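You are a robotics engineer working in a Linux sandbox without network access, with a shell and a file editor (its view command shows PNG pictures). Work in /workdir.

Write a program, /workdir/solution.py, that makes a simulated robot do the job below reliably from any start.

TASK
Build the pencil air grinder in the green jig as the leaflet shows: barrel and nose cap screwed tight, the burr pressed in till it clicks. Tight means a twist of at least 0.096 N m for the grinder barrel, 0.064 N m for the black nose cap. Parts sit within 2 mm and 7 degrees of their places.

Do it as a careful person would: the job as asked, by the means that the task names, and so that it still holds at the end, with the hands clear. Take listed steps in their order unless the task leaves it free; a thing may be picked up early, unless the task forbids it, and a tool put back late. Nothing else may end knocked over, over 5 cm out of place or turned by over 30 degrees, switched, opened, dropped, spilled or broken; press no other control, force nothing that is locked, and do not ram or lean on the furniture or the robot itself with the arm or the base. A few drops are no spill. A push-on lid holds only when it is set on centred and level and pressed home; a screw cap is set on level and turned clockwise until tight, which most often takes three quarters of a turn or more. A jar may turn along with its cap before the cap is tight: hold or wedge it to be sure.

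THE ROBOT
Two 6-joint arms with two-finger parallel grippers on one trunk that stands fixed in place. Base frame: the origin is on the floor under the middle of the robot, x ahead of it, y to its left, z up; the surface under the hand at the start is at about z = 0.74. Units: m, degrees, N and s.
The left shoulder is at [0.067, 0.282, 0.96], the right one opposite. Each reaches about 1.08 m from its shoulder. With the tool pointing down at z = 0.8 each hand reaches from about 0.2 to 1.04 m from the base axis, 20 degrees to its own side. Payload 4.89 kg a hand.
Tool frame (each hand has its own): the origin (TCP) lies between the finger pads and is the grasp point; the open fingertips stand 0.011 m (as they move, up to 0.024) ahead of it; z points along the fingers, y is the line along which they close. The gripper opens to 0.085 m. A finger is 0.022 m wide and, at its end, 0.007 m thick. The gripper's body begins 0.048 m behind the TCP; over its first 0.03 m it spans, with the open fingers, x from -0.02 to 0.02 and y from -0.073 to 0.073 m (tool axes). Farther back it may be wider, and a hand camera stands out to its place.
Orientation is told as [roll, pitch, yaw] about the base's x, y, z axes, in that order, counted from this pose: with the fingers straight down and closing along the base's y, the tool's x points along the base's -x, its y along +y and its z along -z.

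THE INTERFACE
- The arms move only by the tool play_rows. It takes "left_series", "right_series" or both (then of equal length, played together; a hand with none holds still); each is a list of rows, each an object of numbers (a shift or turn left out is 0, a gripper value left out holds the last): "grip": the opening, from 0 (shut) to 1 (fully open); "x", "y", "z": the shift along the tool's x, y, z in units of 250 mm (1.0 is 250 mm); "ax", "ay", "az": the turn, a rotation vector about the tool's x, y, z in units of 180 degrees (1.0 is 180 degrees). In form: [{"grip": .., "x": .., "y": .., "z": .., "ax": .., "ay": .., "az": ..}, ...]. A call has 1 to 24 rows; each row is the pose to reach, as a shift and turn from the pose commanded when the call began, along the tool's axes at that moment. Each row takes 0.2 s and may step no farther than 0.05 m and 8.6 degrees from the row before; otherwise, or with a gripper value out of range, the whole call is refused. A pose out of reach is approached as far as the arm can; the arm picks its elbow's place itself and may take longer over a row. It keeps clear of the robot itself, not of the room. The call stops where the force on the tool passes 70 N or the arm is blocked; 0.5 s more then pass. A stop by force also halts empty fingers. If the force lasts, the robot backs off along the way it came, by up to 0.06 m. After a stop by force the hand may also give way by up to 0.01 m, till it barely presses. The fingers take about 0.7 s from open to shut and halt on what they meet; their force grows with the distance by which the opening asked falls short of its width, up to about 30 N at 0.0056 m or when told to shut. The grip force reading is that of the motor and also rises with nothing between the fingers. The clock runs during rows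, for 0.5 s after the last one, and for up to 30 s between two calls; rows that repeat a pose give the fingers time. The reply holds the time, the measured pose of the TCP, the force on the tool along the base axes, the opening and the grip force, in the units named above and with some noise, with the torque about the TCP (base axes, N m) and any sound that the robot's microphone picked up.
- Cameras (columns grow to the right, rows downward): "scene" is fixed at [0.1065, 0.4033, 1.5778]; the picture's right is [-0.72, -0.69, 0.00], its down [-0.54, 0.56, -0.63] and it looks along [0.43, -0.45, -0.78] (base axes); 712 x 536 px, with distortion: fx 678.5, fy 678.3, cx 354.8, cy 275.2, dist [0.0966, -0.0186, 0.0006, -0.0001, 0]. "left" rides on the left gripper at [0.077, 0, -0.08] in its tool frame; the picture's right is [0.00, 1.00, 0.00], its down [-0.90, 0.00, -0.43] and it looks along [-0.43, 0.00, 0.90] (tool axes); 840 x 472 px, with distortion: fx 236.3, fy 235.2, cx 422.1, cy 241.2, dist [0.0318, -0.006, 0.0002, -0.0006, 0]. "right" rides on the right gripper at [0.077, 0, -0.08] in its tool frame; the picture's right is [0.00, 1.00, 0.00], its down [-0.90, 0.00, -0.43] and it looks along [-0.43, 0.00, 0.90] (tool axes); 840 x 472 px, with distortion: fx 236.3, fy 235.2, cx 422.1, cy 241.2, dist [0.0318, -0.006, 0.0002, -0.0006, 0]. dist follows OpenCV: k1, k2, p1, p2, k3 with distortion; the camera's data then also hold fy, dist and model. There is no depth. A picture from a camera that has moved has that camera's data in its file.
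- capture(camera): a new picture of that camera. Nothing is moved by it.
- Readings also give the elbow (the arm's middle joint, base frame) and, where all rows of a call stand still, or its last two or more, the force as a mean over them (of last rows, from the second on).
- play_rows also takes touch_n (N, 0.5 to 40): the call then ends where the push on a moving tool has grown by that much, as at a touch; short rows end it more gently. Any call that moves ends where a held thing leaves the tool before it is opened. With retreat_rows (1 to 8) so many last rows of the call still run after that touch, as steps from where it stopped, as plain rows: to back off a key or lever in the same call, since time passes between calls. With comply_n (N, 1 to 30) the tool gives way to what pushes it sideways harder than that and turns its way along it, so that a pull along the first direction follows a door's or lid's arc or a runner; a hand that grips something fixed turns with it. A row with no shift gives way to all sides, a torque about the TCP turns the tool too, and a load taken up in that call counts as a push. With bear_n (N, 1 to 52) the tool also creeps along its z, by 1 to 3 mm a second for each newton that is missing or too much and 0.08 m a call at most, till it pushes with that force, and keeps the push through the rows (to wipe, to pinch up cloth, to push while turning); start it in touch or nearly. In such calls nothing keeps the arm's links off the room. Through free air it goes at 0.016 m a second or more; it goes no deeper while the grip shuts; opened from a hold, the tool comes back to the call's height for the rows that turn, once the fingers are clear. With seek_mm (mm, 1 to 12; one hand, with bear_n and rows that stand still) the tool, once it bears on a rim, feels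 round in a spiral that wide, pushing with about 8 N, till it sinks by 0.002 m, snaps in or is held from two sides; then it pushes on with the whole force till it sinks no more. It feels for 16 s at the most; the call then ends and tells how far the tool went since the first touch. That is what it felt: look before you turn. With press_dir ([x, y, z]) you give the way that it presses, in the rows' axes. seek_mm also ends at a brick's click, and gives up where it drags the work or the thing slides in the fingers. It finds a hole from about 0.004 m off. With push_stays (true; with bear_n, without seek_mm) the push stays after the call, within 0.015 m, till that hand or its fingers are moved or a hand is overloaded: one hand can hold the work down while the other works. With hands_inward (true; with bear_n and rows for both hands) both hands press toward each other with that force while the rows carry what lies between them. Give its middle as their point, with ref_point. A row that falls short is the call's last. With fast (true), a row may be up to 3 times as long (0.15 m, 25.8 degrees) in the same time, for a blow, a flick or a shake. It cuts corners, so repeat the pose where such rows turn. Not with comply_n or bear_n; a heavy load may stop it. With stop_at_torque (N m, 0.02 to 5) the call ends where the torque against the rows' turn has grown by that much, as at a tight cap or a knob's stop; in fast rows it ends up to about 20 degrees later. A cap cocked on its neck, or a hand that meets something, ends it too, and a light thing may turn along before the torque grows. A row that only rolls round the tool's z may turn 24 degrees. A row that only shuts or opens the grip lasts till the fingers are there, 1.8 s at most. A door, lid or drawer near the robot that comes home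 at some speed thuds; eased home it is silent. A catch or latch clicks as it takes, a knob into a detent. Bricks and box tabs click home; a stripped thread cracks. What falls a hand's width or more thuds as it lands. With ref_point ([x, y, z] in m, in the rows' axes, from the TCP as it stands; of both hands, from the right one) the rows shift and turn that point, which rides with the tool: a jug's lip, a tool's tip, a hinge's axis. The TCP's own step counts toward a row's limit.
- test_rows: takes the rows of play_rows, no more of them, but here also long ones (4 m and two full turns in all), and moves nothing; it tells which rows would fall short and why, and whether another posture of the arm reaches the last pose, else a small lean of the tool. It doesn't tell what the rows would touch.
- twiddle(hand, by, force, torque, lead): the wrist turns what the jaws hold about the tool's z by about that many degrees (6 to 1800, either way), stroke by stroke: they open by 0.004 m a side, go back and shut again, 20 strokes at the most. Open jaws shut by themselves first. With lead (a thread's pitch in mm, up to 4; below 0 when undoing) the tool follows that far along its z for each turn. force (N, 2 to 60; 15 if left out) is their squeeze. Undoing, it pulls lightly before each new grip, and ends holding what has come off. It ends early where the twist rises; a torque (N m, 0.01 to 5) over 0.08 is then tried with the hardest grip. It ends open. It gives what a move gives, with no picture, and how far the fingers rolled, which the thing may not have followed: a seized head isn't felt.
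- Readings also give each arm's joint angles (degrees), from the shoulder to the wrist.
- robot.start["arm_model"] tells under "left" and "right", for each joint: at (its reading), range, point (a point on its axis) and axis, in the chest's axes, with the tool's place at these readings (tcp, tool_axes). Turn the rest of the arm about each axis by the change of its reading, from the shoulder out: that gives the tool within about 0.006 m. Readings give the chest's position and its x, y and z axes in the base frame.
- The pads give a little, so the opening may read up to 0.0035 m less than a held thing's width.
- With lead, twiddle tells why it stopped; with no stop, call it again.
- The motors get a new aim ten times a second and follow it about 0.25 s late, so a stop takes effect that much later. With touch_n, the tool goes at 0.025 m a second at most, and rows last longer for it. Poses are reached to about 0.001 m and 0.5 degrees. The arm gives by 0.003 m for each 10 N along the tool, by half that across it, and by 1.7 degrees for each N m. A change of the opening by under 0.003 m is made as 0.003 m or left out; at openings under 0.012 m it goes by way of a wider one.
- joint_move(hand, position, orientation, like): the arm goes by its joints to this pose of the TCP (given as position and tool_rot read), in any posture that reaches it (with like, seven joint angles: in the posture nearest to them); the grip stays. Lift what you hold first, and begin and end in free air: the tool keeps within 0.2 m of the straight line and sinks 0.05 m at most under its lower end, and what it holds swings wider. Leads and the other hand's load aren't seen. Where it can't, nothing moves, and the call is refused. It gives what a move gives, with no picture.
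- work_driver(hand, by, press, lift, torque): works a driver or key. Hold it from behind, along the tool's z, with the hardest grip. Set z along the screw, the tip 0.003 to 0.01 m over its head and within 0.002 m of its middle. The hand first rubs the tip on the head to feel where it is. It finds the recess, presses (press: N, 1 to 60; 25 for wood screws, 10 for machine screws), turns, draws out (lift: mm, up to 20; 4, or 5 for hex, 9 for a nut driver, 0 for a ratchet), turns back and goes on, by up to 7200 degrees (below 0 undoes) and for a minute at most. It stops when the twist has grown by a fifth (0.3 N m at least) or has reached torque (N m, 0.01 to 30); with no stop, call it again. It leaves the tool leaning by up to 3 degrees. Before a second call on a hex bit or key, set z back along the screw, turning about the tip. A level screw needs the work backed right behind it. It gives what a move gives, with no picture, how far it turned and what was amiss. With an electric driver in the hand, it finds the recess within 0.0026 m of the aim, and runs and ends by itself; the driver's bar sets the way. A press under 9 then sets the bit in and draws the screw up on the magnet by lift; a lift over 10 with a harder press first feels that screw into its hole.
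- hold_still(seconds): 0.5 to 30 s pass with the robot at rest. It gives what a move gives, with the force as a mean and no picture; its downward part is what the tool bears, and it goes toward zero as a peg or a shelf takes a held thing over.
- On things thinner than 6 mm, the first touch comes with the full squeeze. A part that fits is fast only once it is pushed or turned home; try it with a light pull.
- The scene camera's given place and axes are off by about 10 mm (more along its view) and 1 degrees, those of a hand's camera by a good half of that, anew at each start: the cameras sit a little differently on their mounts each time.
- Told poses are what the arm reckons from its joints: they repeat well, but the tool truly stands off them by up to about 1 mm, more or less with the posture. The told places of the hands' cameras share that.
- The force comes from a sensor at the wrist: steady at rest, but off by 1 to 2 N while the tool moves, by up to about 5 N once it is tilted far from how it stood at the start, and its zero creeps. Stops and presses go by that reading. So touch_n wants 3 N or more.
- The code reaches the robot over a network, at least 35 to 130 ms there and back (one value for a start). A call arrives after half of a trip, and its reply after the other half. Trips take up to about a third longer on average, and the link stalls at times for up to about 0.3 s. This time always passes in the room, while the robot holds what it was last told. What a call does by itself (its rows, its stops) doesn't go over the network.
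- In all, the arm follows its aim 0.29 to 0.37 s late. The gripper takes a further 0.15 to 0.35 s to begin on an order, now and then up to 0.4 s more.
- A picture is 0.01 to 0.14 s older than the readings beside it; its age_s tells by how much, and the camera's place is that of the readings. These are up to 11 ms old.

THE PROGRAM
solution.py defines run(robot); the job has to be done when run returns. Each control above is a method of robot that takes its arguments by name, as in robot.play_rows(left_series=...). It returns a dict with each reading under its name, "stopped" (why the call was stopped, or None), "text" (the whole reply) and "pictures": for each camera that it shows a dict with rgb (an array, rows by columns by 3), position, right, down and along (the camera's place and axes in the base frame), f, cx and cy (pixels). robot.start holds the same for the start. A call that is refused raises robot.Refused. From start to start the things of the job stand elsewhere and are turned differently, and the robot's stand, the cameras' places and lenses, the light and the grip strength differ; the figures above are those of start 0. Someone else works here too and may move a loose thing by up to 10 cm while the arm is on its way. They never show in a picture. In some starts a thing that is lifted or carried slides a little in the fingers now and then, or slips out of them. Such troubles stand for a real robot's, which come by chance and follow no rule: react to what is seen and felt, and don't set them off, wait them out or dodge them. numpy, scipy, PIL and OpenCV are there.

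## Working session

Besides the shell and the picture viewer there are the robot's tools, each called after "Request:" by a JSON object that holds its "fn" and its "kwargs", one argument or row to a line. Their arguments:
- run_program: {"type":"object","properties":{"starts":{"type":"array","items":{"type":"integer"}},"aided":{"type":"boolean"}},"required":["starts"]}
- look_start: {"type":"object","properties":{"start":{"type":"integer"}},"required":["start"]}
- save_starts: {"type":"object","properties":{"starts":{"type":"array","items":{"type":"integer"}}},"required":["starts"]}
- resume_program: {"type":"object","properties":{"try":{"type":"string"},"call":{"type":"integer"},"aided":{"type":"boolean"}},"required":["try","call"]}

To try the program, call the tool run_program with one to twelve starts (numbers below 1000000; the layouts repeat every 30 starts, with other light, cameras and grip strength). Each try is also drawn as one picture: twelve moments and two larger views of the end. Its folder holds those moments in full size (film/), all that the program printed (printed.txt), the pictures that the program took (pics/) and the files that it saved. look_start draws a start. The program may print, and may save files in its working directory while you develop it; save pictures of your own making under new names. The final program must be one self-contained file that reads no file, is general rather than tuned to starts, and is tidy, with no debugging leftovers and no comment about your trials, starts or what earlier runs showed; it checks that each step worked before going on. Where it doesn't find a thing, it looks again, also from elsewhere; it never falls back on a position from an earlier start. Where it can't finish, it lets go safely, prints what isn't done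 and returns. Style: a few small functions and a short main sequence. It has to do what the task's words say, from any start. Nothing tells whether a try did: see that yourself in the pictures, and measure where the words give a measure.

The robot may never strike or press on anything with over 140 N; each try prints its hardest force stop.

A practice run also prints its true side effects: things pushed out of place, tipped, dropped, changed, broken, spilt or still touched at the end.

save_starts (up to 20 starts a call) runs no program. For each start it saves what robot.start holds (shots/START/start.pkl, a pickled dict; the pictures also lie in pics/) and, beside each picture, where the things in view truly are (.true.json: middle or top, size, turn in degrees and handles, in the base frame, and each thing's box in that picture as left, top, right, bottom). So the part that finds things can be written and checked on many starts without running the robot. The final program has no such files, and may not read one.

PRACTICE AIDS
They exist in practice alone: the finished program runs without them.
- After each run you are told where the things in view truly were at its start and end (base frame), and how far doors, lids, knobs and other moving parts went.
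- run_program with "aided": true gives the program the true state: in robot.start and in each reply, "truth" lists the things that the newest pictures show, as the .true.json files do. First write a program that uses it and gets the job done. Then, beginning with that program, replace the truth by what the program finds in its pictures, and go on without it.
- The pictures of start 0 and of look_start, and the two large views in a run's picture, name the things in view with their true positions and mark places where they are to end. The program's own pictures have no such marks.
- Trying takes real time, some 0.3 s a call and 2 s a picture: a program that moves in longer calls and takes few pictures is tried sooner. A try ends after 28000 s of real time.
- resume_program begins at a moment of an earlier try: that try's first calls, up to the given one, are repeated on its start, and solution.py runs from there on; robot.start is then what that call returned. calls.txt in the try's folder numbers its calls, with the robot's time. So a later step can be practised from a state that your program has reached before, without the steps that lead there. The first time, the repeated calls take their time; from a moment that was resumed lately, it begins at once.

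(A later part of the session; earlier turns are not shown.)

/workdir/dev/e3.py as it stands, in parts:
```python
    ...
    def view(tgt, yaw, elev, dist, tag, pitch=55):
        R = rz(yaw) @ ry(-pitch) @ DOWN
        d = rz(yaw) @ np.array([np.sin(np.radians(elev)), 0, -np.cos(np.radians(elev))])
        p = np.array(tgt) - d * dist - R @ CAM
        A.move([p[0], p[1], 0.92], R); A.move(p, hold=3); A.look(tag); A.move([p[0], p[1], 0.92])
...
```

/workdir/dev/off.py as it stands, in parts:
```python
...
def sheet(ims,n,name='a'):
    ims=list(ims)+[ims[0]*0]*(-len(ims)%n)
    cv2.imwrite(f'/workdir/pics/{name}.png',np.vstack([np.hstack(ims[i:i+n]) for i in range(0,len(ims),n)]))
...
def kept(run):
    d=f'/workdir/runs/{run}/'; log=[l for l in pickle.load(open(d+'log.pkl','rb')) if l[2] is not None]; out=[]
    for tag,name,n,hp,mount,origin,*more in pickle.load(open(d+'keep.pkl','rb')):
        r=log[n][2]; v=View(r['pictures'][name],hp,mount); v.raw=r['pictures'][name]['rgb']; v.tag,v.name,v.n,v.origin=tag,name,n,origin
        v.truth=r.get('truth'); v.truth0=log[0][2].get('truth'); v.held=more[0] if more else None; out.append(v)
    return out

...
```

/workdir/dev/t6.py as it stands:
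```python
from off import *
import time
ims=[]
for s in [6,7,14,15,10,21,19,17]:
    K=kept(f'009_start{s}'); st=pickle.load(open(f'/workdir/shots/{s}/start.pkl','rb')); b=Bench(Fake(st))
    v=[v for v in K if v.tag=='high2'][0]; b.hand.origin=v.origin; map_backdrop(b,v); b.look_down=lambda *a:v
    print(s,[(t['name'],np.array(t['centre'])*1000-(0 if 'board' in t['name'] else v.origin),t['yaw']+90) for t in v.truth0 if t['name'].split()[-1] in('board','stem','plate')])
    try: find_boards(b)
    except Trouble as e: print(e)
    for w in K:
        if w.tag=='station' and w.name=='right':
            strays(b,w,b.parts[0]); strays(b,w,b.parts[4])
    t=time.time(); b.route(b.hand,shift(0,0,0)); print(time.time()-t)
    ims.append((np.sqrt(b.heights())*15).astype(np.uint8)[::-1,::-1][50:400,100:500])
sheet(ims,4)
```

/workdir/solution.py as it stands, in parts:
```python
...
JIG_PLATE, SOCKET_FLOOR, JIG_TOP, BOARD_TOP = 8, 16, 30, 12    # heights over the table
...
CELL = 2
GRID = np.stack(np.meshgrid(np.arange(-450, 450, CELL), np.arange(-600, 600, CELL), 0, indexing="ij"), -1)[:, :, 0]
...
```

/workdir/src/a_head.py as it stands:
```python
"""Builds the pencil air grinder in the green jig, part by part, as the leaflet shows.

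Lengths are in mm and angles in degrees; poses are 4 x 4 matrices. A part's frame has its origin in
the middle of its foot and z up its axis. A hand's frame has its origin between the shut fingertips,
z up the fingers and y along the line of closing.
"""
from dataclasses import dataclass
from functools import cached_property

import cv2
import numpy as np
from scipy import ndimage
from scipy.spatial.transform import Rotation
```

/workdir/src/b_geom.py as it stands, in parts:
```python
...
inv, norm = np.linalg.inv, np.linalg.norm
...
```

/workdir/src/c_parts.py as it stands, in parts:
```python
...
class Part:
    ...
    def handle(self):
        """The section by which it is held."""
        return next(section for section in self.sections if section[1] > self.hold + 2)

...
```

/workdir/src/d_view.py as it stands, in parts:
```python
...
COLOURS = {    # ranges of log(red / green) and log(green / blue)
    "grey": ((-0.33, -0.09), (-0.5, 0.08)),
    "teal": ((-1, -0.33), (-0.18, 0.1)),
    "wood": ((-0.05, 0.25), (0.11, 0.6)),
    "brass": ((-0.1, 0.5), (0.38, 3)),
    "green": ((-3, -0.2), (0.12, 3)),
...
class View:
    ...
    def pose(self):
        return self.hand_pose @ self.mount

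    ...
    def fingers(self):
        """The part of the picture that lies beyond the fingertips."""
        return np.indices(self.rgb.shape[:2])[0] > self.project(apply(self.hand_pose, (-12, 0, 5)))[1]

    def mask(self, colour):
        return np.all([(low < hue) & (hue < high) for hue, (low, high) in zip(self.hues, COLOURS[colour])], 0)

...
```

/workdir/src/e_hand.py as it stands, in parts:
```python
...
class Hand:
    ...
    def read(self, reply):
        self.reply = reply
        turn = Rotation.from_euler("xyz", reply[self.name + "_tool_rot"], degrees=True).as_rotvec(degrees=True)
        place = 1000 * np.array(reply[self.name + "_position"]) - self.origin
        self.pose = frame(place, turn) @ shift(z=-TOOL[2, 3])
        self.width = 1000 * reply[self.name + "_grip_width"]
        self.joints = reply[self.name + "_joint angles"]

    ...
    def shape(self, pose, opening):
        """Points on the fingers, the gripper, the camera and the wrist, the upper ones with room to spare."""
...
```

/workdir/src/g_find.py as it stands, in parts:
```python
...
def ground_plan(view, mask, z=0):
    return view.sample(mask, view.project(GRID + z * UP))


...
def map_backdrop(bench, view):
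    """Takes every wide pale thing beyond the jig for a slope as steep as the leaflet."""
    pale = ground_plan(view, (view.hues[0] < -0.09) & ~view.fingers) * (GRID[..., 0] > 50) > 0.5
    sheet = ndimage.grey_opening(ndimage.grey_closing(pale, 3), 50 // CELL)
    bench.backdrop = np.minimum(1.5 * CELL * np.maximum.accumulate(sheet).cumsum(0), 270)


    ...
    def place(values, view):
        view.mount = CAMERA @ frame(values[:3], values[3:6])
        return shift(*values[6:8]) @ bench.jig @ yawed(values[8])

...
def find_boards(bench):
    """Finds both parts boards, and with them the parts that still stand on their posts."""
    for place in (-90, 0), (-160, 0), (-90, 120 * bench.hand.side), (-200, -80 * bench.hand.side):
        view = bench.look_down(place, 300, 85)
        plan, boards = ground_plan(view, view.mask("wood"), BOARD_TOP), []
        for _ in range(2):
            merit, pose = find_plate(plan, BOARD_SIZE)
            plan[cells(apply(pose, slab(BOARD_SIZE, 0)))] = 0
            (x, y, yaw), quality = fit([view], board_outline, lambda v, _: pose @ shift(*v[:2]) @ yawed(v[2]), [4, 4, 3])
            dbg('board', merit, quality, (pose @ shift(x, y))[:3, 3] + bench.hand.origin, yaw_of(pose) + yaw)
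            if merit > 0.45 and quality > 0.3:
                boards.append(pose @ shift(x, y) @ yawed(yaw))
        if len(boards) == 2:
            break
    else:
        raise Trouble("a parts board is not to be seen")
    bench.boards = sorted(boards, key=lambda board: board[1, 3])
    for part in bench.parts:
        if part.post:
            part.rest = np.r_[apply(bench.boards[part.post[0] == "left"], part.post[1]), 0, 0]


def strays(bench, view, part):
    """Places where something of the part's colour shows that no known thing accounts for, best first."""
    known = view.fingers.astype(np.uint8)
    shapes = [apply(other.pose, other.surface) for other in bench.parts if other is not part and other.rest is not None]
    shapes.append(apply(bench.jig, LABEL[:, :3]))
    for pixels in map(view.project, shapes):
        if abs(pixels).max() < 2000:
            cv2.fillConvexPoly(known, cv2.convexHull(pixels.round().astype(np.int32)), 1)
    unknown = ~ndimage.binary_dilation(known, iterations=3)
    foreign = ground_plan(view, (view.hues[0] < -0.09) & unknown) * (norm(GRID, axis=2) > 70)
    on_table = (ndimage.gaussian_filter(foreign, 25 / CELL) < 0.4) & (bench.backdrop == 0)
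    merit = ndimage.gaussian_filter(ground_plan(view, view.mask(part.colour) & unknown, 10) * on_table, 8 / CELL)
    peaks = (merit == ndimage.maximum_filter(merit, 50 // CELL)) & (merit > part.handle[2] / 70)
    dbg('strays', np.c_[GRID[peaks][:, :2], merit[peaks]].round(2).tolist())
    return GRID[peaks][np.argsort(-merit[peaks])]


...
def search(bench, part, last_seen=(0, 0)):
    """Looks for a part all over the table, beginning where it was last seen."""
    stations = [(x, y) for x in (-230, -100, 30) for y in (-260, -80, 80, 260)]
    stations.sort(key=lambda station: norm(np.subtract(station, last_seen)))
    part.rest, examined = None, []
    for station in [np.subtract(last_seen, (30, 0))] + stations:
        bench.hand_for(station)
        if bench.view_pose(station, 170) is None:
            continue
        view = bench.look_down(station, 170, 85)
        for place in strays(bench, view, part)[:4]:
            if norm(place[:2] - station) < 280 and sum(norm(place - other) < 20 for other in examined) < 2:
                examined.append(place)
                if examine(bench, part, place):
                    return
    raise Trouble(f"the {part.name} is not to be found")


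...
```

View /workdir/pics/a.png

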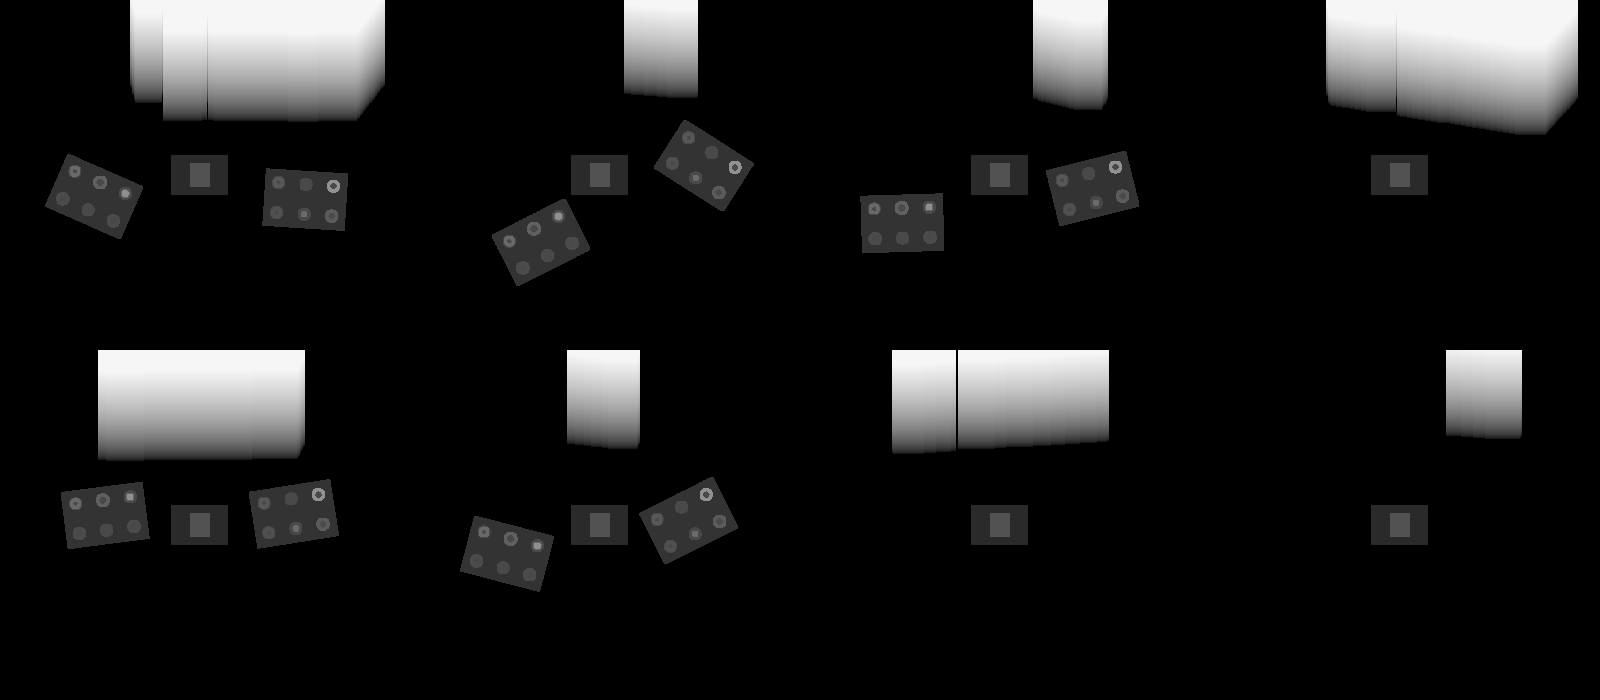

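```bash
cd /workdir/dev && cat > t3.py <<'E'
from off import *
ims=[]
for s,tag,name,k in [(15,'high2','right',0),(19,'high2','right',0),(7,'high2','right',0),(17,'station','right',0)]:
    v=[v for v in kept(f'009_start{s}') if v.tag==tag and v.name==name][k]
    a,b=v.hues
    m=np.stack([v.mask('grey'),v.mask('teal'),v.mask('wood')],-1)*200+v.fingers[...,None]*50
    for im in (v.raw[...,::-1],cv2.applyColorMap((128+a*400).clip(0,255).astype(np.uint8),cv2.COLORMAP_TURBO),cv2.applyColorMap((128+b*400).clip(0,255).astype(np.uint8),cv2.COLORMAP_TURBO),m.astype(np.uint8)): ims.append(cv2.resize(im[::-1,::-1].copy(),None,fx=.5,fy=.5,interpolation=cv2.INTER_AREA))
sheet(ims,4)
E
python t3.py
```

```text
(no output)
```

View /workdir/pics/a.png

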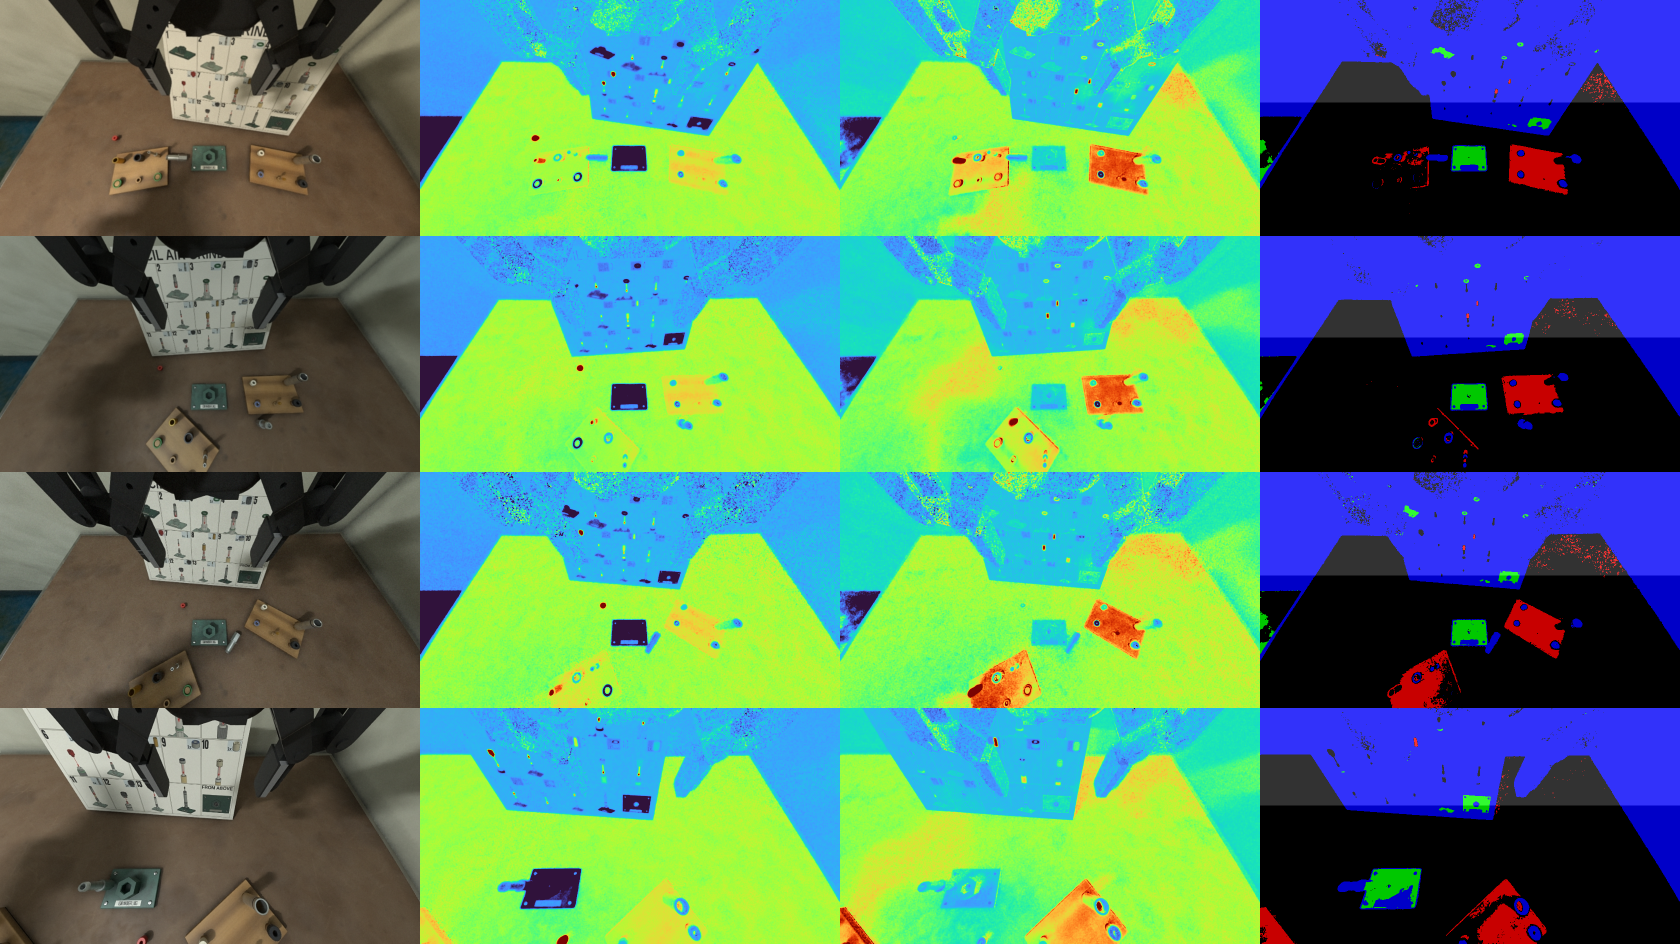

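```bash
cd /workdir && python - <<'E'
p='src/d_view.py'; s=open(p).read()
s=s.replace('''    "grey": ((-0.33, -0.09), (-0.5, 0.08)),
    "teal": ((-1, -0.33), (-0.18, 0.1)),
    "wood": ((-0.05, 0.25), (0.11, 0.6)),
''','''    "grey": ((-0.26, -0.09), (-0.5, 0.08)),
    "teal": ((-1, -0.26), (-0.2, 0.1)),
    "brown": ((-0.09, 0.3), (-0.3, 3)),
''')
open(p,'w').write(s)
p='src/g_find.py'; s=open(p).read()
s=s.replace("(view.hues[0] < -0.09) & ~view.fingers",'~view.mask("brown")').replace("(view.hues[0] < -0.09) & unknown",'~view.mask("brown") & unknown')
s=s.replace("ndimage.grey_opening(ndimage.grey_closing(pale, 3), 50 // CELL)","ndimage.grey_opening(ndimage.grey_closing(pale, 7), 50 // CELL)")
s=s.replace('''        plan, boards = ground_plan(view, view.mask("wood"), BOARD_TOP), []
''','''        wood = np.clip(7 * view.hues[1] + np.log(view.channels[0]), 0, 1) * view.mask("brown")    # yellower, lighter
        plan, boards = ground_plan(view, wood, BOARD_TOP), []
''')
s=s.replace("    known = view.fingers.astype(np.uint8)\n","    known = np.zeros(view.rgb.shape[:2], np.uint8)\n").replace("view.mask(part.colour) & unknown, 10)","view.mask(part.colour) & unknown & ~view.fingers, 10)")
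s=s.replace("(merit > part.handle[2] / 70)","(merit > part.handle[2] / 70) & (norm(GRID - view.pose[:3, 3] * (1, 1, 0), axis=2) < 300)").replace("norm(place[:2] - station) < 280 and ","")
open(p,'w').write(s)
p='src/a_head.py'; s=open(p).read()
s=s.replace("cached_property\n","cached_property\nfrom itertools import product\n")
open(p,'w').write(s)
E
cd dev; sed -i "s/strays(b,w,b.parts\[0\]); strays(b,w,b.parts\[4\])/strays(b,w,b.parts[0])/; s/    t=time.time().*//; s/ in('board','stem','plate')/ in('board','stem')/" t6.py; python t6.py | uniq | sed 's/array//g; s/ parts board//g'
```

```text
6 [('inlet stem', ([  66.98, -190.19,    9.6 ]), 170.0), ('left', ([497., 220., 752.]), -24.0), ('right', ([ 499., -186.,  752.]), -4.0)]
board 0.87 0.92 [ 498.29 -185.95  740.4 ] -3.68
board 0.73 0.91 [497.56 219.98 740.4 ] -23.72
strays [[-30.0, -52.0, 0.17], [-28.0, 48.0, 0.14], [30.0, 48.0, 0.14], [34.0, -48.0, 0.15], [56.0, -188.0, 0.72]]
strays [[-36.0, -54.0, 0.12], [-34.0, 48.0, 0.12], [30.0, 48.0, 0.18], [34.0, -50.0, 0.12], [40.0, -186.0, 0.27]]
7 [('inlet stem', ([-30.49, -71.41,  10.5 ]), 147.0), ('right', ([ 767., -184.,  752.]), -32.0), ('left', ([613., 142., 752.]), 27.0)]
board 0.86 0.92 [ 765.87 -183.12  739.5 ] -32.47
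board 0.57 0.62 [612.1  142.93 739.5 ] 26.84
strays [[-30.0, 46.0, 0.15], [-22.0, -74.0, 0.88], [28.0, 50.0, 0.16], [152.0, -178.0, 0.27]]
strays [[-42.0, 4.0, 0.13], [-28.0, 50.0, 0.12], [-24.0, -74.0, 0.85], [22.0, 52.0, 0.12]]
14 [('inlet stem', ([ 46.22, -95.7 ,  10.  ]), 162.0), ('left', ([600., 170., 752.]), 2.0), ('right', ([ 670., -210.,  752.]), 14.0)]
board 0.85 0.95 [ 670.32 -211.13  740.  ] 14.04
board 0.75 0.81 [600.71 169.35 740.  ] 1.68
strays [[-32.0, -48.0, 0.17], [-30.0, 46.0, 0.16], [30.0, 48.0, 0.14], [34.0, -90.0, 0.78], [126.0, -186.0, 0.37]]
strays [[-38.0, -52.0, 0.12], [-32.0, 48.0, 0.13], [22.0, -86.0, 0.34]]
15 [('inlet stem', ([ -0.62, 102.85,  13.9 ]), -1.0), ('left', ([716., 233., 752.]), 8.0), ('right', ([ 720., -184.,  752.]), -11.0)]
board 0.86 0.92 [ 718.85 -184.49  740.1 ] -10.92
board 0.69 0.78 [716.39 231.77 740.1 ] 7.74
strays [[-32.0, -48.0, 0.2], [0.0, 94.0, 0.78], [78.0, -274.0, 0.13]]
strays [[-42.0, -40.0, 0.12], [0.0, 92.0, 0.81]]
10 [('inlet stem', ([-1.39, 37.92, 39.9 ]), -26.0), ('right', ([ 620., -214.,  752.]), 9.0), ('left', ([617., 165., 752.]), 7.0)]
board 0.87 0.93 [ 618.99 -213.06  740.1 ] 9.01
board 0.79 0.88 [615.98 164.43 740.1 ] 7.32
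strays [[-30.0, -50.0, 0.18], [-8.0, 88.0, 0.74], [32.0, -50.0, 0.14], [130.0, -180.0, 0.16]]
strays [[-42.0, 0.0, 0.14], [-38.0, -52.0, 0.12], [24.0, 76.0, 0.68]]
21 [('inlet stem', ([ 127.1, -241.2,   31.7]), 213.0), ('left', ([539., 210., 752.]), -15.0), ('right', ([ 605., -154.,  752.]), 27.0)]
board 0.85 0.95 [ 605.97 -152.59  740.3 ] 26.66
board 0.69 0.94 [540.09 210.37 740.3 ] -14.59
strays [[-32.0, -48.0, 0.16], [30.0, -50.0, 0.13], [30.0, 48.0, 0.17], [138.0, -248.0, 0.77], [148.0, -64.0, 0.35]]
strays [[-28.0, 50.0, 0.14], [24.0, 52.0, 0.14]]
19 [('inlet stem', ([ -73.17, -144.88,   31.9 ]), -32.0), ('left', ([425.,  -3., 752.]), -39.0), ('right', ([ 555., -268.,  752.]), 2.0)]
board 0.87 0.91 [ 554.59 -267.92  740.1 ] 1.67
board 0.57 0.65 [424.4   -3.49 740.1 ] -39.58
strays [[-74.0, -142.0, 0.36], [-32.0, -48.0, 0.17], [-30.0, 48.0, 0.16], [28.0, -52.0, 0.12], [28.0, 50.0, 0.15], [164.0, -200.0, 0.18]]
strays [[-64.0, -142.0, 0.77], [-42.0, -8.0, 0.14], [-32.0, 50.0, 0.12], [30.0, 50.0, 0.14], [36.0, -42.0, 0.15]]
17 [('inlet stem', ([ 5.1 , 48.38, 39.9 ]), 250.0), ('right', ([ 472., -195.,  752.]), 37.0), ('left', ([425., 242., 752.]), -31.0)]
board 0.86 0.9 [ 472.22 -194.12  740.1 ] 37.48
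board 0.49 0.76 [424.27 241.97 740.1 ] -31.37
strays [[-32.0, -46.0, 0.17], [2.0, 100.0, 0.68], [32.0, -48.0, 0.13], [168.0, -224.0, 0.27]]
strays [[-40.0, -44.0, 0.14], [-30.0, 52.0, 0.13], [20.0, 72.0, 0.6], [36.0, -38.0, 0.18]]
```

View /workdir/pics/a.png

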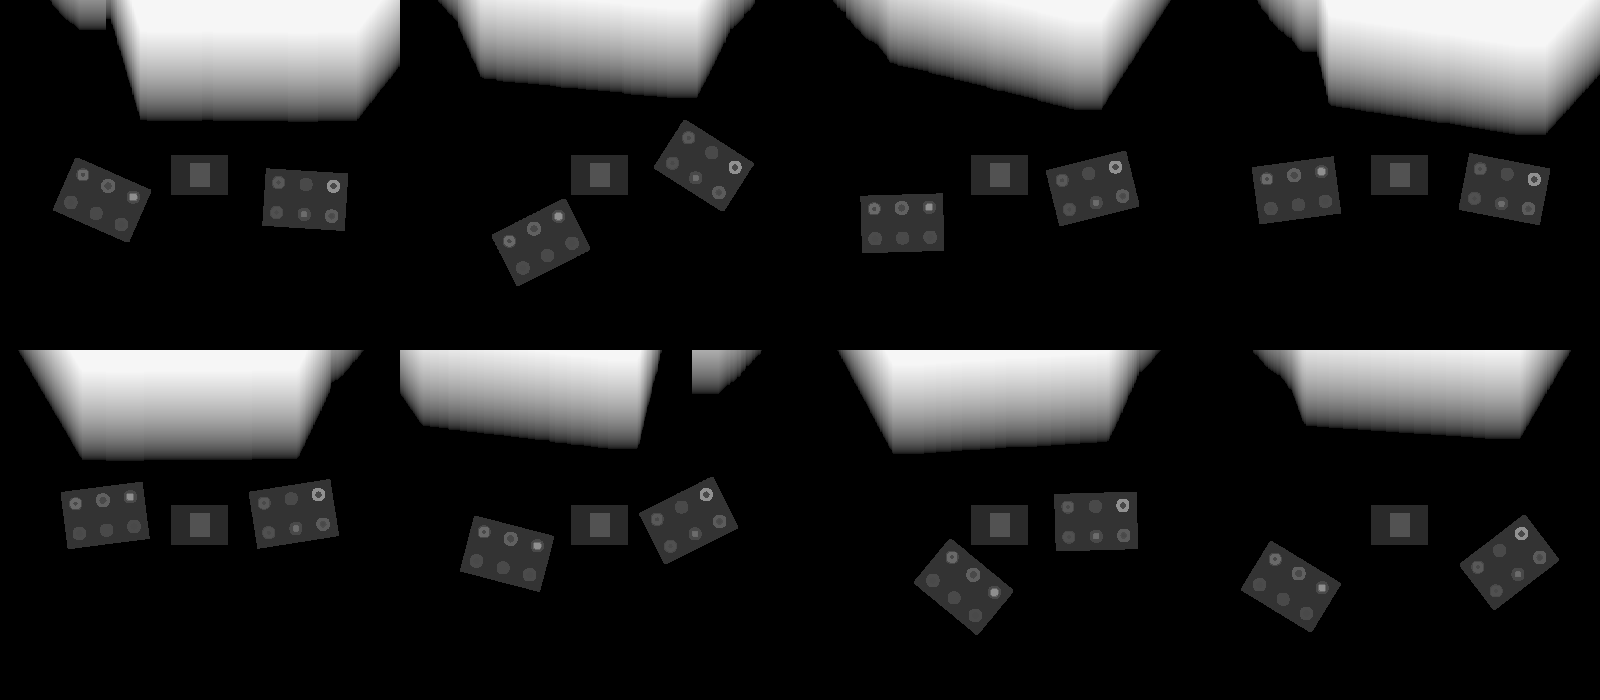

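```bash
cd /workdir && python - <<'E'
p='src/g_find.py'; s=open(p).read()
s=s.replace("(merit > part.handle[2] / 70)",'(merit > (0.25 if part.colour == "grey" else 0.06))')
s=s.replace("    bench.backdrop = np","    sheet = ndimage.binary_dilation(sheet, iterations=12, mask=pale)\n    bench.backdrop = np")
open(p,'w').write(s)
E
cat > build.sh <<'E'
cd /workdir && cat src/[a-z]_*.py $1 dev/log.py > solution.py && python -m py_compile solution.py
E
sh build.sh
```

```text
(no output)
```

Request:
{"fn": "run_program", "kwargs": {
  "starts": [0,1,6,10,14,27],
  "aided": true
}}

```text
start 0: the program ran to its end; ended at 315 s after 163 calls; force stops 0; side effects: none; picture: runs/010_start0/film.png
truly, at the start (base frame, m): inlet stem middle [0.544, 0.066, 0.772], turned -69.0 degrees; green seal middle [0.452, 0.257, 0.763], turned -58.0 degrees; ribbed throttle sleeve middle [0.532, 0.241, 0.771], turned -58.0 degrees; green seal middle [0.51, 0.163, 0.763], turned -58.0 degrees; red end plate middle [0.653, 0.056, 0.747], turned -12.0 degrees; vaned rotor middle [0.561, 0.194, 0.793], turned -58.0 degrees; brass liner middle [0.503, 0.288, 0.775], turned -58.0 degrees; blue-sealed bearing middle [0.451, -0.027, 0.765], turned -108.0 degrees; white silencer middle [0.508, -0.046, 0.768], turned -108.0 degrees; grinder barrel middle [0.475, -0.15, 0.797], turned -108.0 degrees; black nose cap middle [0.417, -0.132, 0.769], turned -108.0 degrees; golden burr middle [0.435, -0.079, 0.772], turned -108.0 degrees; right parts board middle [0.463, -0.089, 0.752], turned -108.0 degrees; left parts board middle [0.506, 0.225, 0.752], turned -58.0 degrees; leaflet middle [0.854, -0.045, 0.873], turned -86.0 degrees
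truly, at the end (base frame, m): inlet stem middle [0.473, 0.048, 0.75], turned -174.0 degrees; green seal middle [0.452, 0.257, 0.763], turned -58.0 degrees; ribbed throttle sleeve middle [0.532, 0.241, 0.771], turned -58.0 degrees; green seal middle [0.51, 0.163, 0.763], turned -58.0 degrees; red end plate middle [0.653, 0.056, 0.747], turned -12.0 degrees; vaned rotor middle [0.561, 0.194, 0.793], turned -58.0 degrees; brass liner middle [0.503, 0.288, 0.775], turned -58.0 degrees; blue-sealed bearing middle [0.451, -0.027, 0.765], turned -108.0 degrees; white silencer middle [0.508, -0.046, 0.768], turned -108.0 degrees; grinder barrel middle [0.475, -0.15, 0.797], turned -108.0 degrees; black nose cap middle [0.417, -0.132, 0.769], turned -108.0 degrees; golden burr middle [0.435, -0.079, 0.772], turned -108.0 degrees; right parts board middle [0.463, -0.089, 0.752], turned -108.0 degrees; left parts board middle [0.506, 0.225, 0.752], turned -58.0 degrees; leaflet middle [0.854, -0.045, 0.873], turned -86.0 degrees
Traceback (most recent call last):
  File "solution.py", line 1027, in run
    try: _run(r)
         ~~~~^^^
  File "solution.py", line 982, in run
    fit_part(bench, part)
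    ~~~~~~~~^^^^^^^^^^^^^
  File "solution.py", line 975, in fit_part
    raise Trouble(f"the {part.name} would not go in")
<run_path>.Trouble: the inlet stem would not go in

real 449 cpu 25

start 1: the program ran to its end; ended at 328 s after 167 calls; force stops 0; side effects: none; picture: runs/010_start1/film.png
truly, at the start (base frame, m): inlet stem middle [0.703, 0.099, 0.772], turned 20.0 degrees; green seal middle [0.461, 0.178, 0.763], turned -85.0 degrees; ribbed throttle sleeve middle [0.526, 0.129, 0.771], turned -85.0 degrees; green seal middle [0.471, 0.069, 0.763], turned -85.0 degrees; red end plate middle [0.699, 0.293, 0.747], turned -155.0 degrees; vaned rotor middle [0.531, 0.074, 0.793], turned -85.0 degrees; brass liner middle [0.521, 0.184, 0.775], turned -85.0 degrees; blue-sealed bearing middle [0.627, -0.163, 0.765], turned -74.0 degrees; white silencer middle [0.684, -0.147, 0.768], turned -74.0 degrees; grinder barrel middle [0.714, -0.252, 0.797], turned -74.0 degrees; black nose cap middle [0.657, -0.269, 0.769], turned -74.0 degrees; golden burr middle [0.642, -0.216, 0.772], turned -74.0 degrees; left parts board middle [0.496, 0.126, 0.752], turned -85.0 degrees; right parts board middle [0.671, -0.208, 0.752], turned -74.0 degrees; leaflet middle [0.896, 0.038, 0.873], turned -80.0 degrees
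truly, at the end (base frame, m): inlet stem middle [0.493, -0.043, 0.75], turned 17.0 degrees; green seal middle [0.461, 0.178, 0.763], turned -85.0 degrees; ribbed throttle sleeve middle [0.526, 0.129, 0.771], turned -85.0 degrees; green seal middle [0.471, 0.069, 0.763], turned -85.0 degrees; red end plate middle [0.699, 0.293, 0.747], turned -155.0 degrees; vaned rotor middle [0.531, 0.074, 0.793], turned -85.0 degrees; brass liner middle [0.521, 0.184, 0.775], turned -85.0 degrees; blue-sealed bearing middle [0.627, -0.163, 0.765], turned -74.0 degrees; white silencer middle [0.684, -0.147, 0.768], turned -74.0 degrees; grinder barrel middle [0.714, -0.252, 0.797], turned -74.0 degrees; black nose cap middle [0.657, -0.269, 0.769], turned -74.0 degrees; golden burr middle [0.642, -0.216, 0.772], turned -74.0 degrees; left parts board middle [0.496, 0.126, 0.752], turned -85.0 degrees; right parts board middle [0.671, -0.208, 0.752], turned -74.0 degrees; leaflet middle [0.896, 0.038, 0.873], turned -80.0 degrees
Traceback (most recent call last):
  File "solution.py", line 1027, in run
    try: _run(r)
         ~~~~^^^
  File "solution.py", line 982, in run
    fit_part(bench, part)
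    ~~~~~~~~^^^^^^^^^^^^^
  File "solution.py", line 975, in fit_part
    raise Trouble(f"the {part.name} would not go in")
<run_path>.Trouble: the inlet stem would not go in

real 426 cpu 25

start 6: the program ran to its end; ended at 287 s after 143 calls; force stops 0; side effects: none; picture: runs/010_start6/film.png
truly, at the start (base frame, m): inlet stem middle [0.615, -0.165, 0.75], turned 80.0 degrees; green seal middle [0.492, 0.282, 0.763], turned -114.0 degrees; ribbed throttle sleeve middle [0.524, 0.208, 0.771], turned -114.0 degrees; green seal middle [0.447, 0.182, 0.763], turned -114.0 degrees; red end plate middle [0.66, 0.296, 0.747], turned 172.0 degrees; vaned rotor middle [0.502, 0.157, 0.793], turned -114.0 degrees; brass liner middle [0.546, 0.258, 0.775], turned -114.0 degrees; blue-sealed bearing middle [0.472, -0.129, 0.765], turned -94.0 degrees; white silencer middle [0.532, -0.133, 0.768], turned -94.0 degrees; grinder barrel middle [0.525, -0.243, 0.797], turned -94.0 degrees; black nose cap middle [0.465, -0.239, 0.769], turned -94.0 degrees; golden burr middle [0.469, -0.184, 0.772], turned -94.0 degrees; left parts board middle [0.497, 0.22, 0.752], turned -114.0 degrees; leaflet middle [0.752, -0.071, 0.873], turned -90.0 degrees; right parts board middle [0.499, -0.186, 0.752], turned -94.0 degrees
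truly, at the end (base frame, m): inlet stem middle [0.445, -0.018, 0.75], turned -145.0 degrees; green seal middle [0.492, 0.282, 0.763], turned -114.0 degrees; ribbed throttle sleeve middle [0.524, 0.208, 0.771], turned -114.0 degrees; green seal middle [0.447, 0.182, 0.763], turned -114.0 degrees; red end plate middle [0.66, 0.296, 0.747], turned 172.0 degrees; vaned rotor middle [0.502, 0.157, 0.793], turned -114.0 degrees; brass liner middle [0.546, 0.258, 0.775], turned -114.0 degrees; blue-sealed bearing middle [0.472, -0.129, 0.765], turned -94.0 degrees; white silencer middle [0.532, -0.133, 0.768], turned -94.0 degrees; grinder barrel middle [0.525, -0.243, 0.797], turned -94.0 degrees; black nose cap middle [0.465, -0.239, 0.769], turned -94.0 degrees; golden burr middle [0.469, -0.184, 0.772], turned -94.0 degrees; right parts board middle [0.499, -0.186, 0.752], turned -94.0 degrees; left parts board middle [0.497, 0.22, 0.752], turned -114.0 degrees; leaflet middle [0.756, -0.071, 0.873], turned -90.0 degrees
Traceback (most recent call last):
  File "solution.py", line 1027, in run
    try: _run(r)
         ~~~~^^^
  File "solution.py", line 982, in run
    fit_part(bench, part)
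    ~~~~~~~~^^^^^^^^^^^^^
  File "solution.py", line 975, in fit_part
    raise Trouble(f"the {part.name} would not go in")
<run_path>.Trouble: the inlet stem would not go in

real 387 cpu 20

start 10: the program ran to its end; ended at 327 s after 168 calls; force stops 0; side effects: none; picture: runs/010_start10/film.png
truly, at the start (base frame, m): inlet stem middle [0.596, 0.013, 0.78], turned -116.0 degrees; green seal middle [0.58, 0.215, 0.763], turned -83.0 degrees; ribbed throttle sleeve middle [0.646, 0.168, 0.771], turned -83.0 degrees; green seal middle [0.594, 0.106, 0.763], turned -83.0 degrees; red end plate middle [0.516, 0.18, 0.747], turned -23.0 degrees; vaned rotor middle [0.654, 0.114, 0.793], turned -83.0 degrees; brass liner middle [0.639, 0.223, 0.775], turned -83.0 degrees; blue-sealed bearing middle [0.582, -0.164, 0.765], turned -81.0 degrees; white silencer middle [0.641, -0.155, 0.768], turned -81.0 degrees; grinder barrel middle [0.658, -0.263, 0.797], turned -81.0 degrees; black nose cap middle [0.599, -0.273, 0.769], turned -81.0 degrees; golden burr middle [0.591, -0.218, 0.772], turned -81.0 degrees; right parts board middle [0.62, -0.214, 0.752], turned -81.0 degrees; left parts board middle [0.617, 0.165, 0.752], turned -83.0 degrees; leaflet middle [0.825, -0.005, 0.873], turned -90.0 degrees
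truly, at the end (base frame, m): inlet stem middle [0.489, -0.063, 0.75], turned 19.0 degrees; green seal middle [0.58, 0.215, 0.763], turned -83.0 degrees; ribbed throttle sleeve middle [0.646, 0.168, 0.771], turned -83.0 degrees; green seal middle [0.594, 0.106, 0.763], turned -83.0 degrees; red end plate middle [0.516, 0.18, 0.747], turned -23.0 degrees; vaned rotor middle [0.654, 0.114, 0.793], turned -83.0 degrees; brass liner middle [0.639, 0.223, 0.775], turned -83.0 degrees; blue-sealed bearing middle [0.582, -0.164, 0.765], turned -81.0 degrees; white silencer middle [0.641, -0.155, 0.768], turned -81.0 degrees; grinder barrel middle [0.658, -0.263, 0.797], turned -81.0 degrees; black nose cap middle [0.599, -0.273, 0.769], turned -81.0 degrees; golden burr middle [0.591, -0.218, 0.772], turned -81.0 degrees; right parts board middle [0.62, -0.214, 0.752], turned -81.0 degrees; left parts board middle [0.617, 0.165, 0.752], turned -83.0 degrees; leaflet middle [0.825, -0.005, 0.873], turned -90.0 degrees
Traceback (most recent call last):
  File "solution.py", line 1027, in run
    try: _run(r)
         ~~~~^^^
  File "solution.py", line 982, in run
    fit_part(bench, part)
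    ~~~~~~~~^^^^^^^^^^^^^
  File "solution.py", line 975, in fit_part
    raise Trouble(f"the {part.name} would not go in")
<run_path>.Trouble: the inlet stem would not go in

real 441 cpu 27

start 14: the program ran to its end; ended at 329 s after 165 calls; force stops 0; side effects: none; picture: runs/010_start14/film.png
truly, at the start (base frame, m): inlet stem middle [0.744, -0.121, 0.75], turned 72.0 degrees; green seal middle [0.568, 0.224, 0.763], turned -88.0 degrees; ribbed throttle sleeve middle [0.63, 0.171, 0.771], turned -88.0 degrees; green seal middle [0.572, 0.114, 0.763], turned -88.0 degrees; red end plate middle [0.703, 0.041, 0.747], turned -122.0 degrees; vaned rotor middle [0.632, 0.116, 0.793], turned -88.0 degrees; brass liner middle [0.628, 0.226, 0.775], turned -88.0 degrees; blue-sealed bearing middle [0.628, -0.164, 0.765], turned -76.0 degrees; white silencer middle [0.686, -0.15, 0.768], turned -76.0 degrees; grinder barrel middle [0.713, -0.256, 0.797], turned -76.0 degrees; black nose cap middle [0.655, -0.271, 0.769], turned -76.0 degrees; golden burr middle [0.641, -0.218, 0.772], turned -76.0 degrees; left parts board middle [0.6, 0.17, 0.752], turned -88.0 degrees; right parts board middle [0.67, -0.21, 0.752], turned -76.0 degrees
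truly, at the end (base frame, m): inlet stem middle [0.599, -0.064, 0.75], turned 171.0 degrees; green seal middle [0.568, 0.224, 0.763], turned -88.0 degrees; ribbed throttle sleeve middle [0.63, 0.171, 0.771], turned -88.0 degrees; green seal middle [0.572, 0.114, 0.763], turned -88.0 degrees; red end plate middle [0.703, 0.041, 0.747], turned -122.0 degrees; vaned rotor middle [0.632, 0.116, 0.793], turned -88.0 degrees; brass liner middle [0.628, 0.226, 0.775], turned -88.0 degrees; blue-sealed bearing middle [0.628, -0.164, 0.765], turned -76.0 degrees; white silencer middle [0.686, -0.15, 0.768], turned -76.0 degrees; grinder barrel middle [0.713, -0.256, 0.797], turned -76.0 degrees; black nose cap middle [0.655, -0.271, 0.769], turned -76.0 degrees; golden burr middle [0.641, -0.218, 0.772], turned -76.0 degrees; right parts board middle [0.67, -0.21, 0.752], turned -76.0 degrees; left parts board middle [0.6, 0.17, 0.752], turned -88.0 degrees; leaflet middle [0.963, -0.036, 0.873], turned -104.0 degrees
Traceback (most recent call last):
  File "solution.py", line 1027, in run
    try: _run(r)
         ~~~~^^^
  File "solution.py", line 982, in run
    fit_part(bench, part)
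    ~~~~~~~~^^^^^^^^^^^^^
  File "solution.py", line 975, in fit_part
    raise Trouble(f"the {part.name} would not go in")
<run_path>.Trouble: the inlet stem would not go in

real 429 cpu 25

start 27: the program ran to its end; ended at 318 s after 162 calls; force stops 0; side effects: none; picture: runs/010_start27/film.png
truly, at the start (base frame, m): inlet stem middle [0.841, -0.027, 0.75], turned -94.0 degrees; green seal middle [0.624, 0.188, 0.763], turned -71.0 degrees; ribbed throttle sleeve middle [0.699, 0.156, 0.771], turned -71.0 degrees; green seal middle [0.66, 0.084, 0.763], turned -71.0 degrees; red end plate middle [0.822, 0.16, 0.747], turned 153.0 degrees; vaned rotor middle [0.716, 0.104, 0.793], turned -71.0 degrees; brass liner middle [0.681, 0.208, 0.775], turned -71.0 degrees; blue-sealed bearing middle [0.677, -0.16, 0.765], turned -120.0 degrees; white silencer middle [0.729, -0.191, 0.768], turned -120.0 degrees; grinder barrel middle [0.674, -0.286, 0.797], turned -120.0 degrees; black nose cap middle [0.622, -0.255, 0.769], turned -120.0 degrees; golden burr middle [0.65, -0.208, 0.772], turned -120.0 degrees; left parts board middle [0.67, 0.146, 0.752], turned -71.0 degrees; right parts board middle [0.675, -0.223, 0.752], turned -120.0 degrees
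truly, at the end (base frame, m): inlet stem middle [0.636, -0.061, 0.75], turned -130.0 degrees; green seal middle [0.624, 0.188, 0.763], turned -71.0 degrees; ribbed throttle sleeve middle [0.699, 0.156, 0.771], turned -71.0 degrees; green seal middle [0.66, 0.084, 0.763], turned -71.0 degrees; red end plate middle [0.822, 0.16, 0.747], turned 153.0 degrees; vaned rotor middle [0.716, 0.104, 0.793], turned -71.0 degrees; brass liner middle [0.681, 0.208, 0.775], turned -71.0 degrees; blue-sealed bearing middle [0.675, -0.16, 0.765], turned -119.0 degrees; white silencer middle [0.728, -0.19, 0.768], turned -120.0 degrees; grinder barrel middle [0.673, -0.285, 0.797], turned -120.0 degrees; black nose cap middle [0.621, -0.255, 0.769], turned -120.0 degrees; golden burr middle [0.649, -0.208, 0.772], turned -120.0 degrees; right parts board middle [0.675, -0.223, 0.752], turned -120.0 degrees; left parts board middle [0.67, 0.146, 0.752], turned -71.0 degrees; leaflet middle [1.022, 0.077, 0.873], turned -95.0 degrees
Traceback (most recent call last):
  File "solution.py", line 1027, in run
    try: _run(r)
         ~~~~^^^
  File "solution.py", line 982, in run
    fit_part(bench, part)
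    ~~~~~~~~^^^^^^^^^^^^^
  File "solution.py", line 975, in fit_part
    raise Trouble(f"the {part.name} would not go in")
<run_path>.Trouble: the inlet stem would not go in

real 463 cpu 26
```

```bash
cd /workdir; grep '^>>' runs/010_start0/trace.txt | sed -E 's/ +/ /g' | cut -c4-230 | head -42; grep -E "put down|held|stopped" runs/010_start6/trace.txt | cut -c1-190 | head -12
```

```text
calib right [ 4.37 -1.06 -2.44 0.48 0.73 0.1 -4.35 10.64 0.14] 0.95
calib left [ 1.61 -0.11 8.57 0.21 0.5 -0.04 -4.32 10.75 -0.3 ] 0.91
board 0.7 0.92 [506.11 225.9 740. ] 31.28
board 0.67 0.94 [461.56 -88.26 740. ] -18.04
strays [[-58.0, 46.0, 0.76]]
strays [[-52.0, 40.0, 0.72]]
recognise [[0.56, 0.56, -53.75, 41.05, 0.0, 0.0, 0.0], [0.36, 0.36, -30.95, 23.2, 0.0, 87.54, 85.16], [0.26, 0.26, -35.17, 44.29, 0.0, 5.13, 83.38]]
strays [[56.0, 30.0, 0.5]]
strays [[56.0, 30.0, 0.43]]
recognise [[0.85, 0.85, 55.13, 31.07, 0.0, 0.0, 0.0], [0.77, 0.87, 56.24, 31.44, 0.0, 197.44, 11.53], [0.73, 0.83, 57.05, 30.68, 0.0, 166.56, 20.86]]
rise 0.0
rise 0.1
===== inlet stem
confirm [-0.39 0.07 0. 0. 0. ] 0.58
pre [0.8 0.19 0. 0. 0. ] 0.62
truth-est inlet stem [-0.1 0. -0.1] tilt 0 0.0 yaw -69.0
held -0.23 -0.3 15.5
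in hand [0.3 0.94 0.87 1.97] [ 0.33 0.22 -8.23 10.51]
truth-est inlet stem [-0.1 0.4 -0.1] tilt 0 0.14 yaw -69.0
in hand [ 0.26 1.03 0.35 -1.42] [ 0.34 -0.49 0.27 -38.25]
truth-est inlet stem [0.3 0.7 0.5] tilt 0 0.14 yaw -69.0
SLIDE [ -0.72 8.5 -48.75]
put down -112 36 -75 48.75
strays [[-114.0, 36.0, 0.75]]
recognise [[0.52, 0.52, -110.15, 25.62, 0.0, 287.77, 95.32], [0.51, 0.51, -110.16, 25.62, 0.0, 287.79, 95.44], [0.51, 0.51, -110.13, 25.55, 0.0, 287.77, 95.28]]
confirm [-0.17 0.03 0. -0.1 2.62] 0.57
pre [ 0.03 -0.36 0. 0.54 -2.99] 0.64
truth-est inlet stem [-0.4 1.1 -0.4] tilt 94 92.79 yaw -163.0
held 0.15 0.24 15.2
in hand [ 0.11 -0.12 0.16 0.07] [ 0.14 -0.25 0.03 -9.71]
truth-est inlet stem [-0.3 1.1 -0.4] tilt 94 92.82 yaw -163.0
put down -112 36 -75 67.32
strays [[-112.0, 32.0, 0.69]]
recognise [[0.62, 0.62, -111.29, 32.1, 0.0, 0.0, 0.0], [0.38, 0.38, -113.54, 31.67, 0.0, 0.0, 180.0], [0.21, 0.31, -110.72, 31.07, 0.0, 306.68, 20.92]]
confirm [-0.38 -0.15 0. 0. 0. ] 0.54
pre [0.39 0.18 0. 0. 0. ] 0.65
truth-est inlet stem [-0.3 0.2 -0.1] tilt 0 0.0 yaw 26.0
held -0.08 0.3 15.5
in hand [ 0.21 -0.24 -0.61 1.19] [ 0.36 0.57 -6.14 32.2 ]
truth-est inlet stem [-0.3 -0.1 -0.1] tilt 0 0.1 yaw 26.0
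in hand [ 0.26 1.14 0.46 -2.82] [ 0.4 2.96 2.42 -26.71]
truth-est inlet stem [0.5 0.3 0.1] tilt 0 0.1 yaw 26.0
#59  left_s=24 touch_=3 t127.1 l [548.0, 25.0, 794.2] [-0.2, 0.0, 0.0] F[0.4, 0.4, 0.2] T[-0.05, 0.02, -0.01] w20.0 g0.0 stopped in row 19 (left hand): touch
#63  right_=24 touch_=3 t144.0 r [549.0, 25.8, 794.3] [0.1, -0.1, 0.1] F[-0.2, -0.3, 0.9] T[0.03, 0.0, 0.01] w20.0 g0.1 stopped in row 18 (right hand): touch
#70  right_=10 touch_=4 t156.1 r [632.0, -166.1, 776.6] [0.2, 18.9, -7.2] F[0.1, -0.9, -0.4] T[0.11, 0.06, -0.03] w30.1 g0.1 stopped in row 10 (right hand): touch
#80  right_=10 touch_=4 t169.9 r [632.4, -166.3, 775.3] [0.1, 19.9, -7.2] F[0.4, -0.7, -0.3] T[0.09, 0.1, -0.01] w30.1 g0.1 stopped in row 10 (right hand): touch
>> held 0.06 -1.09 15.2
>> put down -110 -30 -75 13.49
#96  right_=23 touch_=3 t197.2 r [440.1, -10.3, 773.6] [0.2, 13.6, -74.9] F[0.3, -0.3, 0.9] T[0.05, 0.06, 0.0] w15.2 g35.8 stopped in row 16 (right hand): touch
>> held 0.74 0.05 15.2
>> put down -110 -30 -90 66.84
#116  right_=23 touch_=3 t238.0 r [438.2, -26.7, 795.1] [0.1, 67.0, -89.9] F[2.3, 0.3, -1.1] T[0.18, 0.11, 0.27] w15.2 g35.5 stopped in row 18 (right hand): touch
>> held -0.37 0.5 15.2
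>> put down -110 -30 -75 45.01
```

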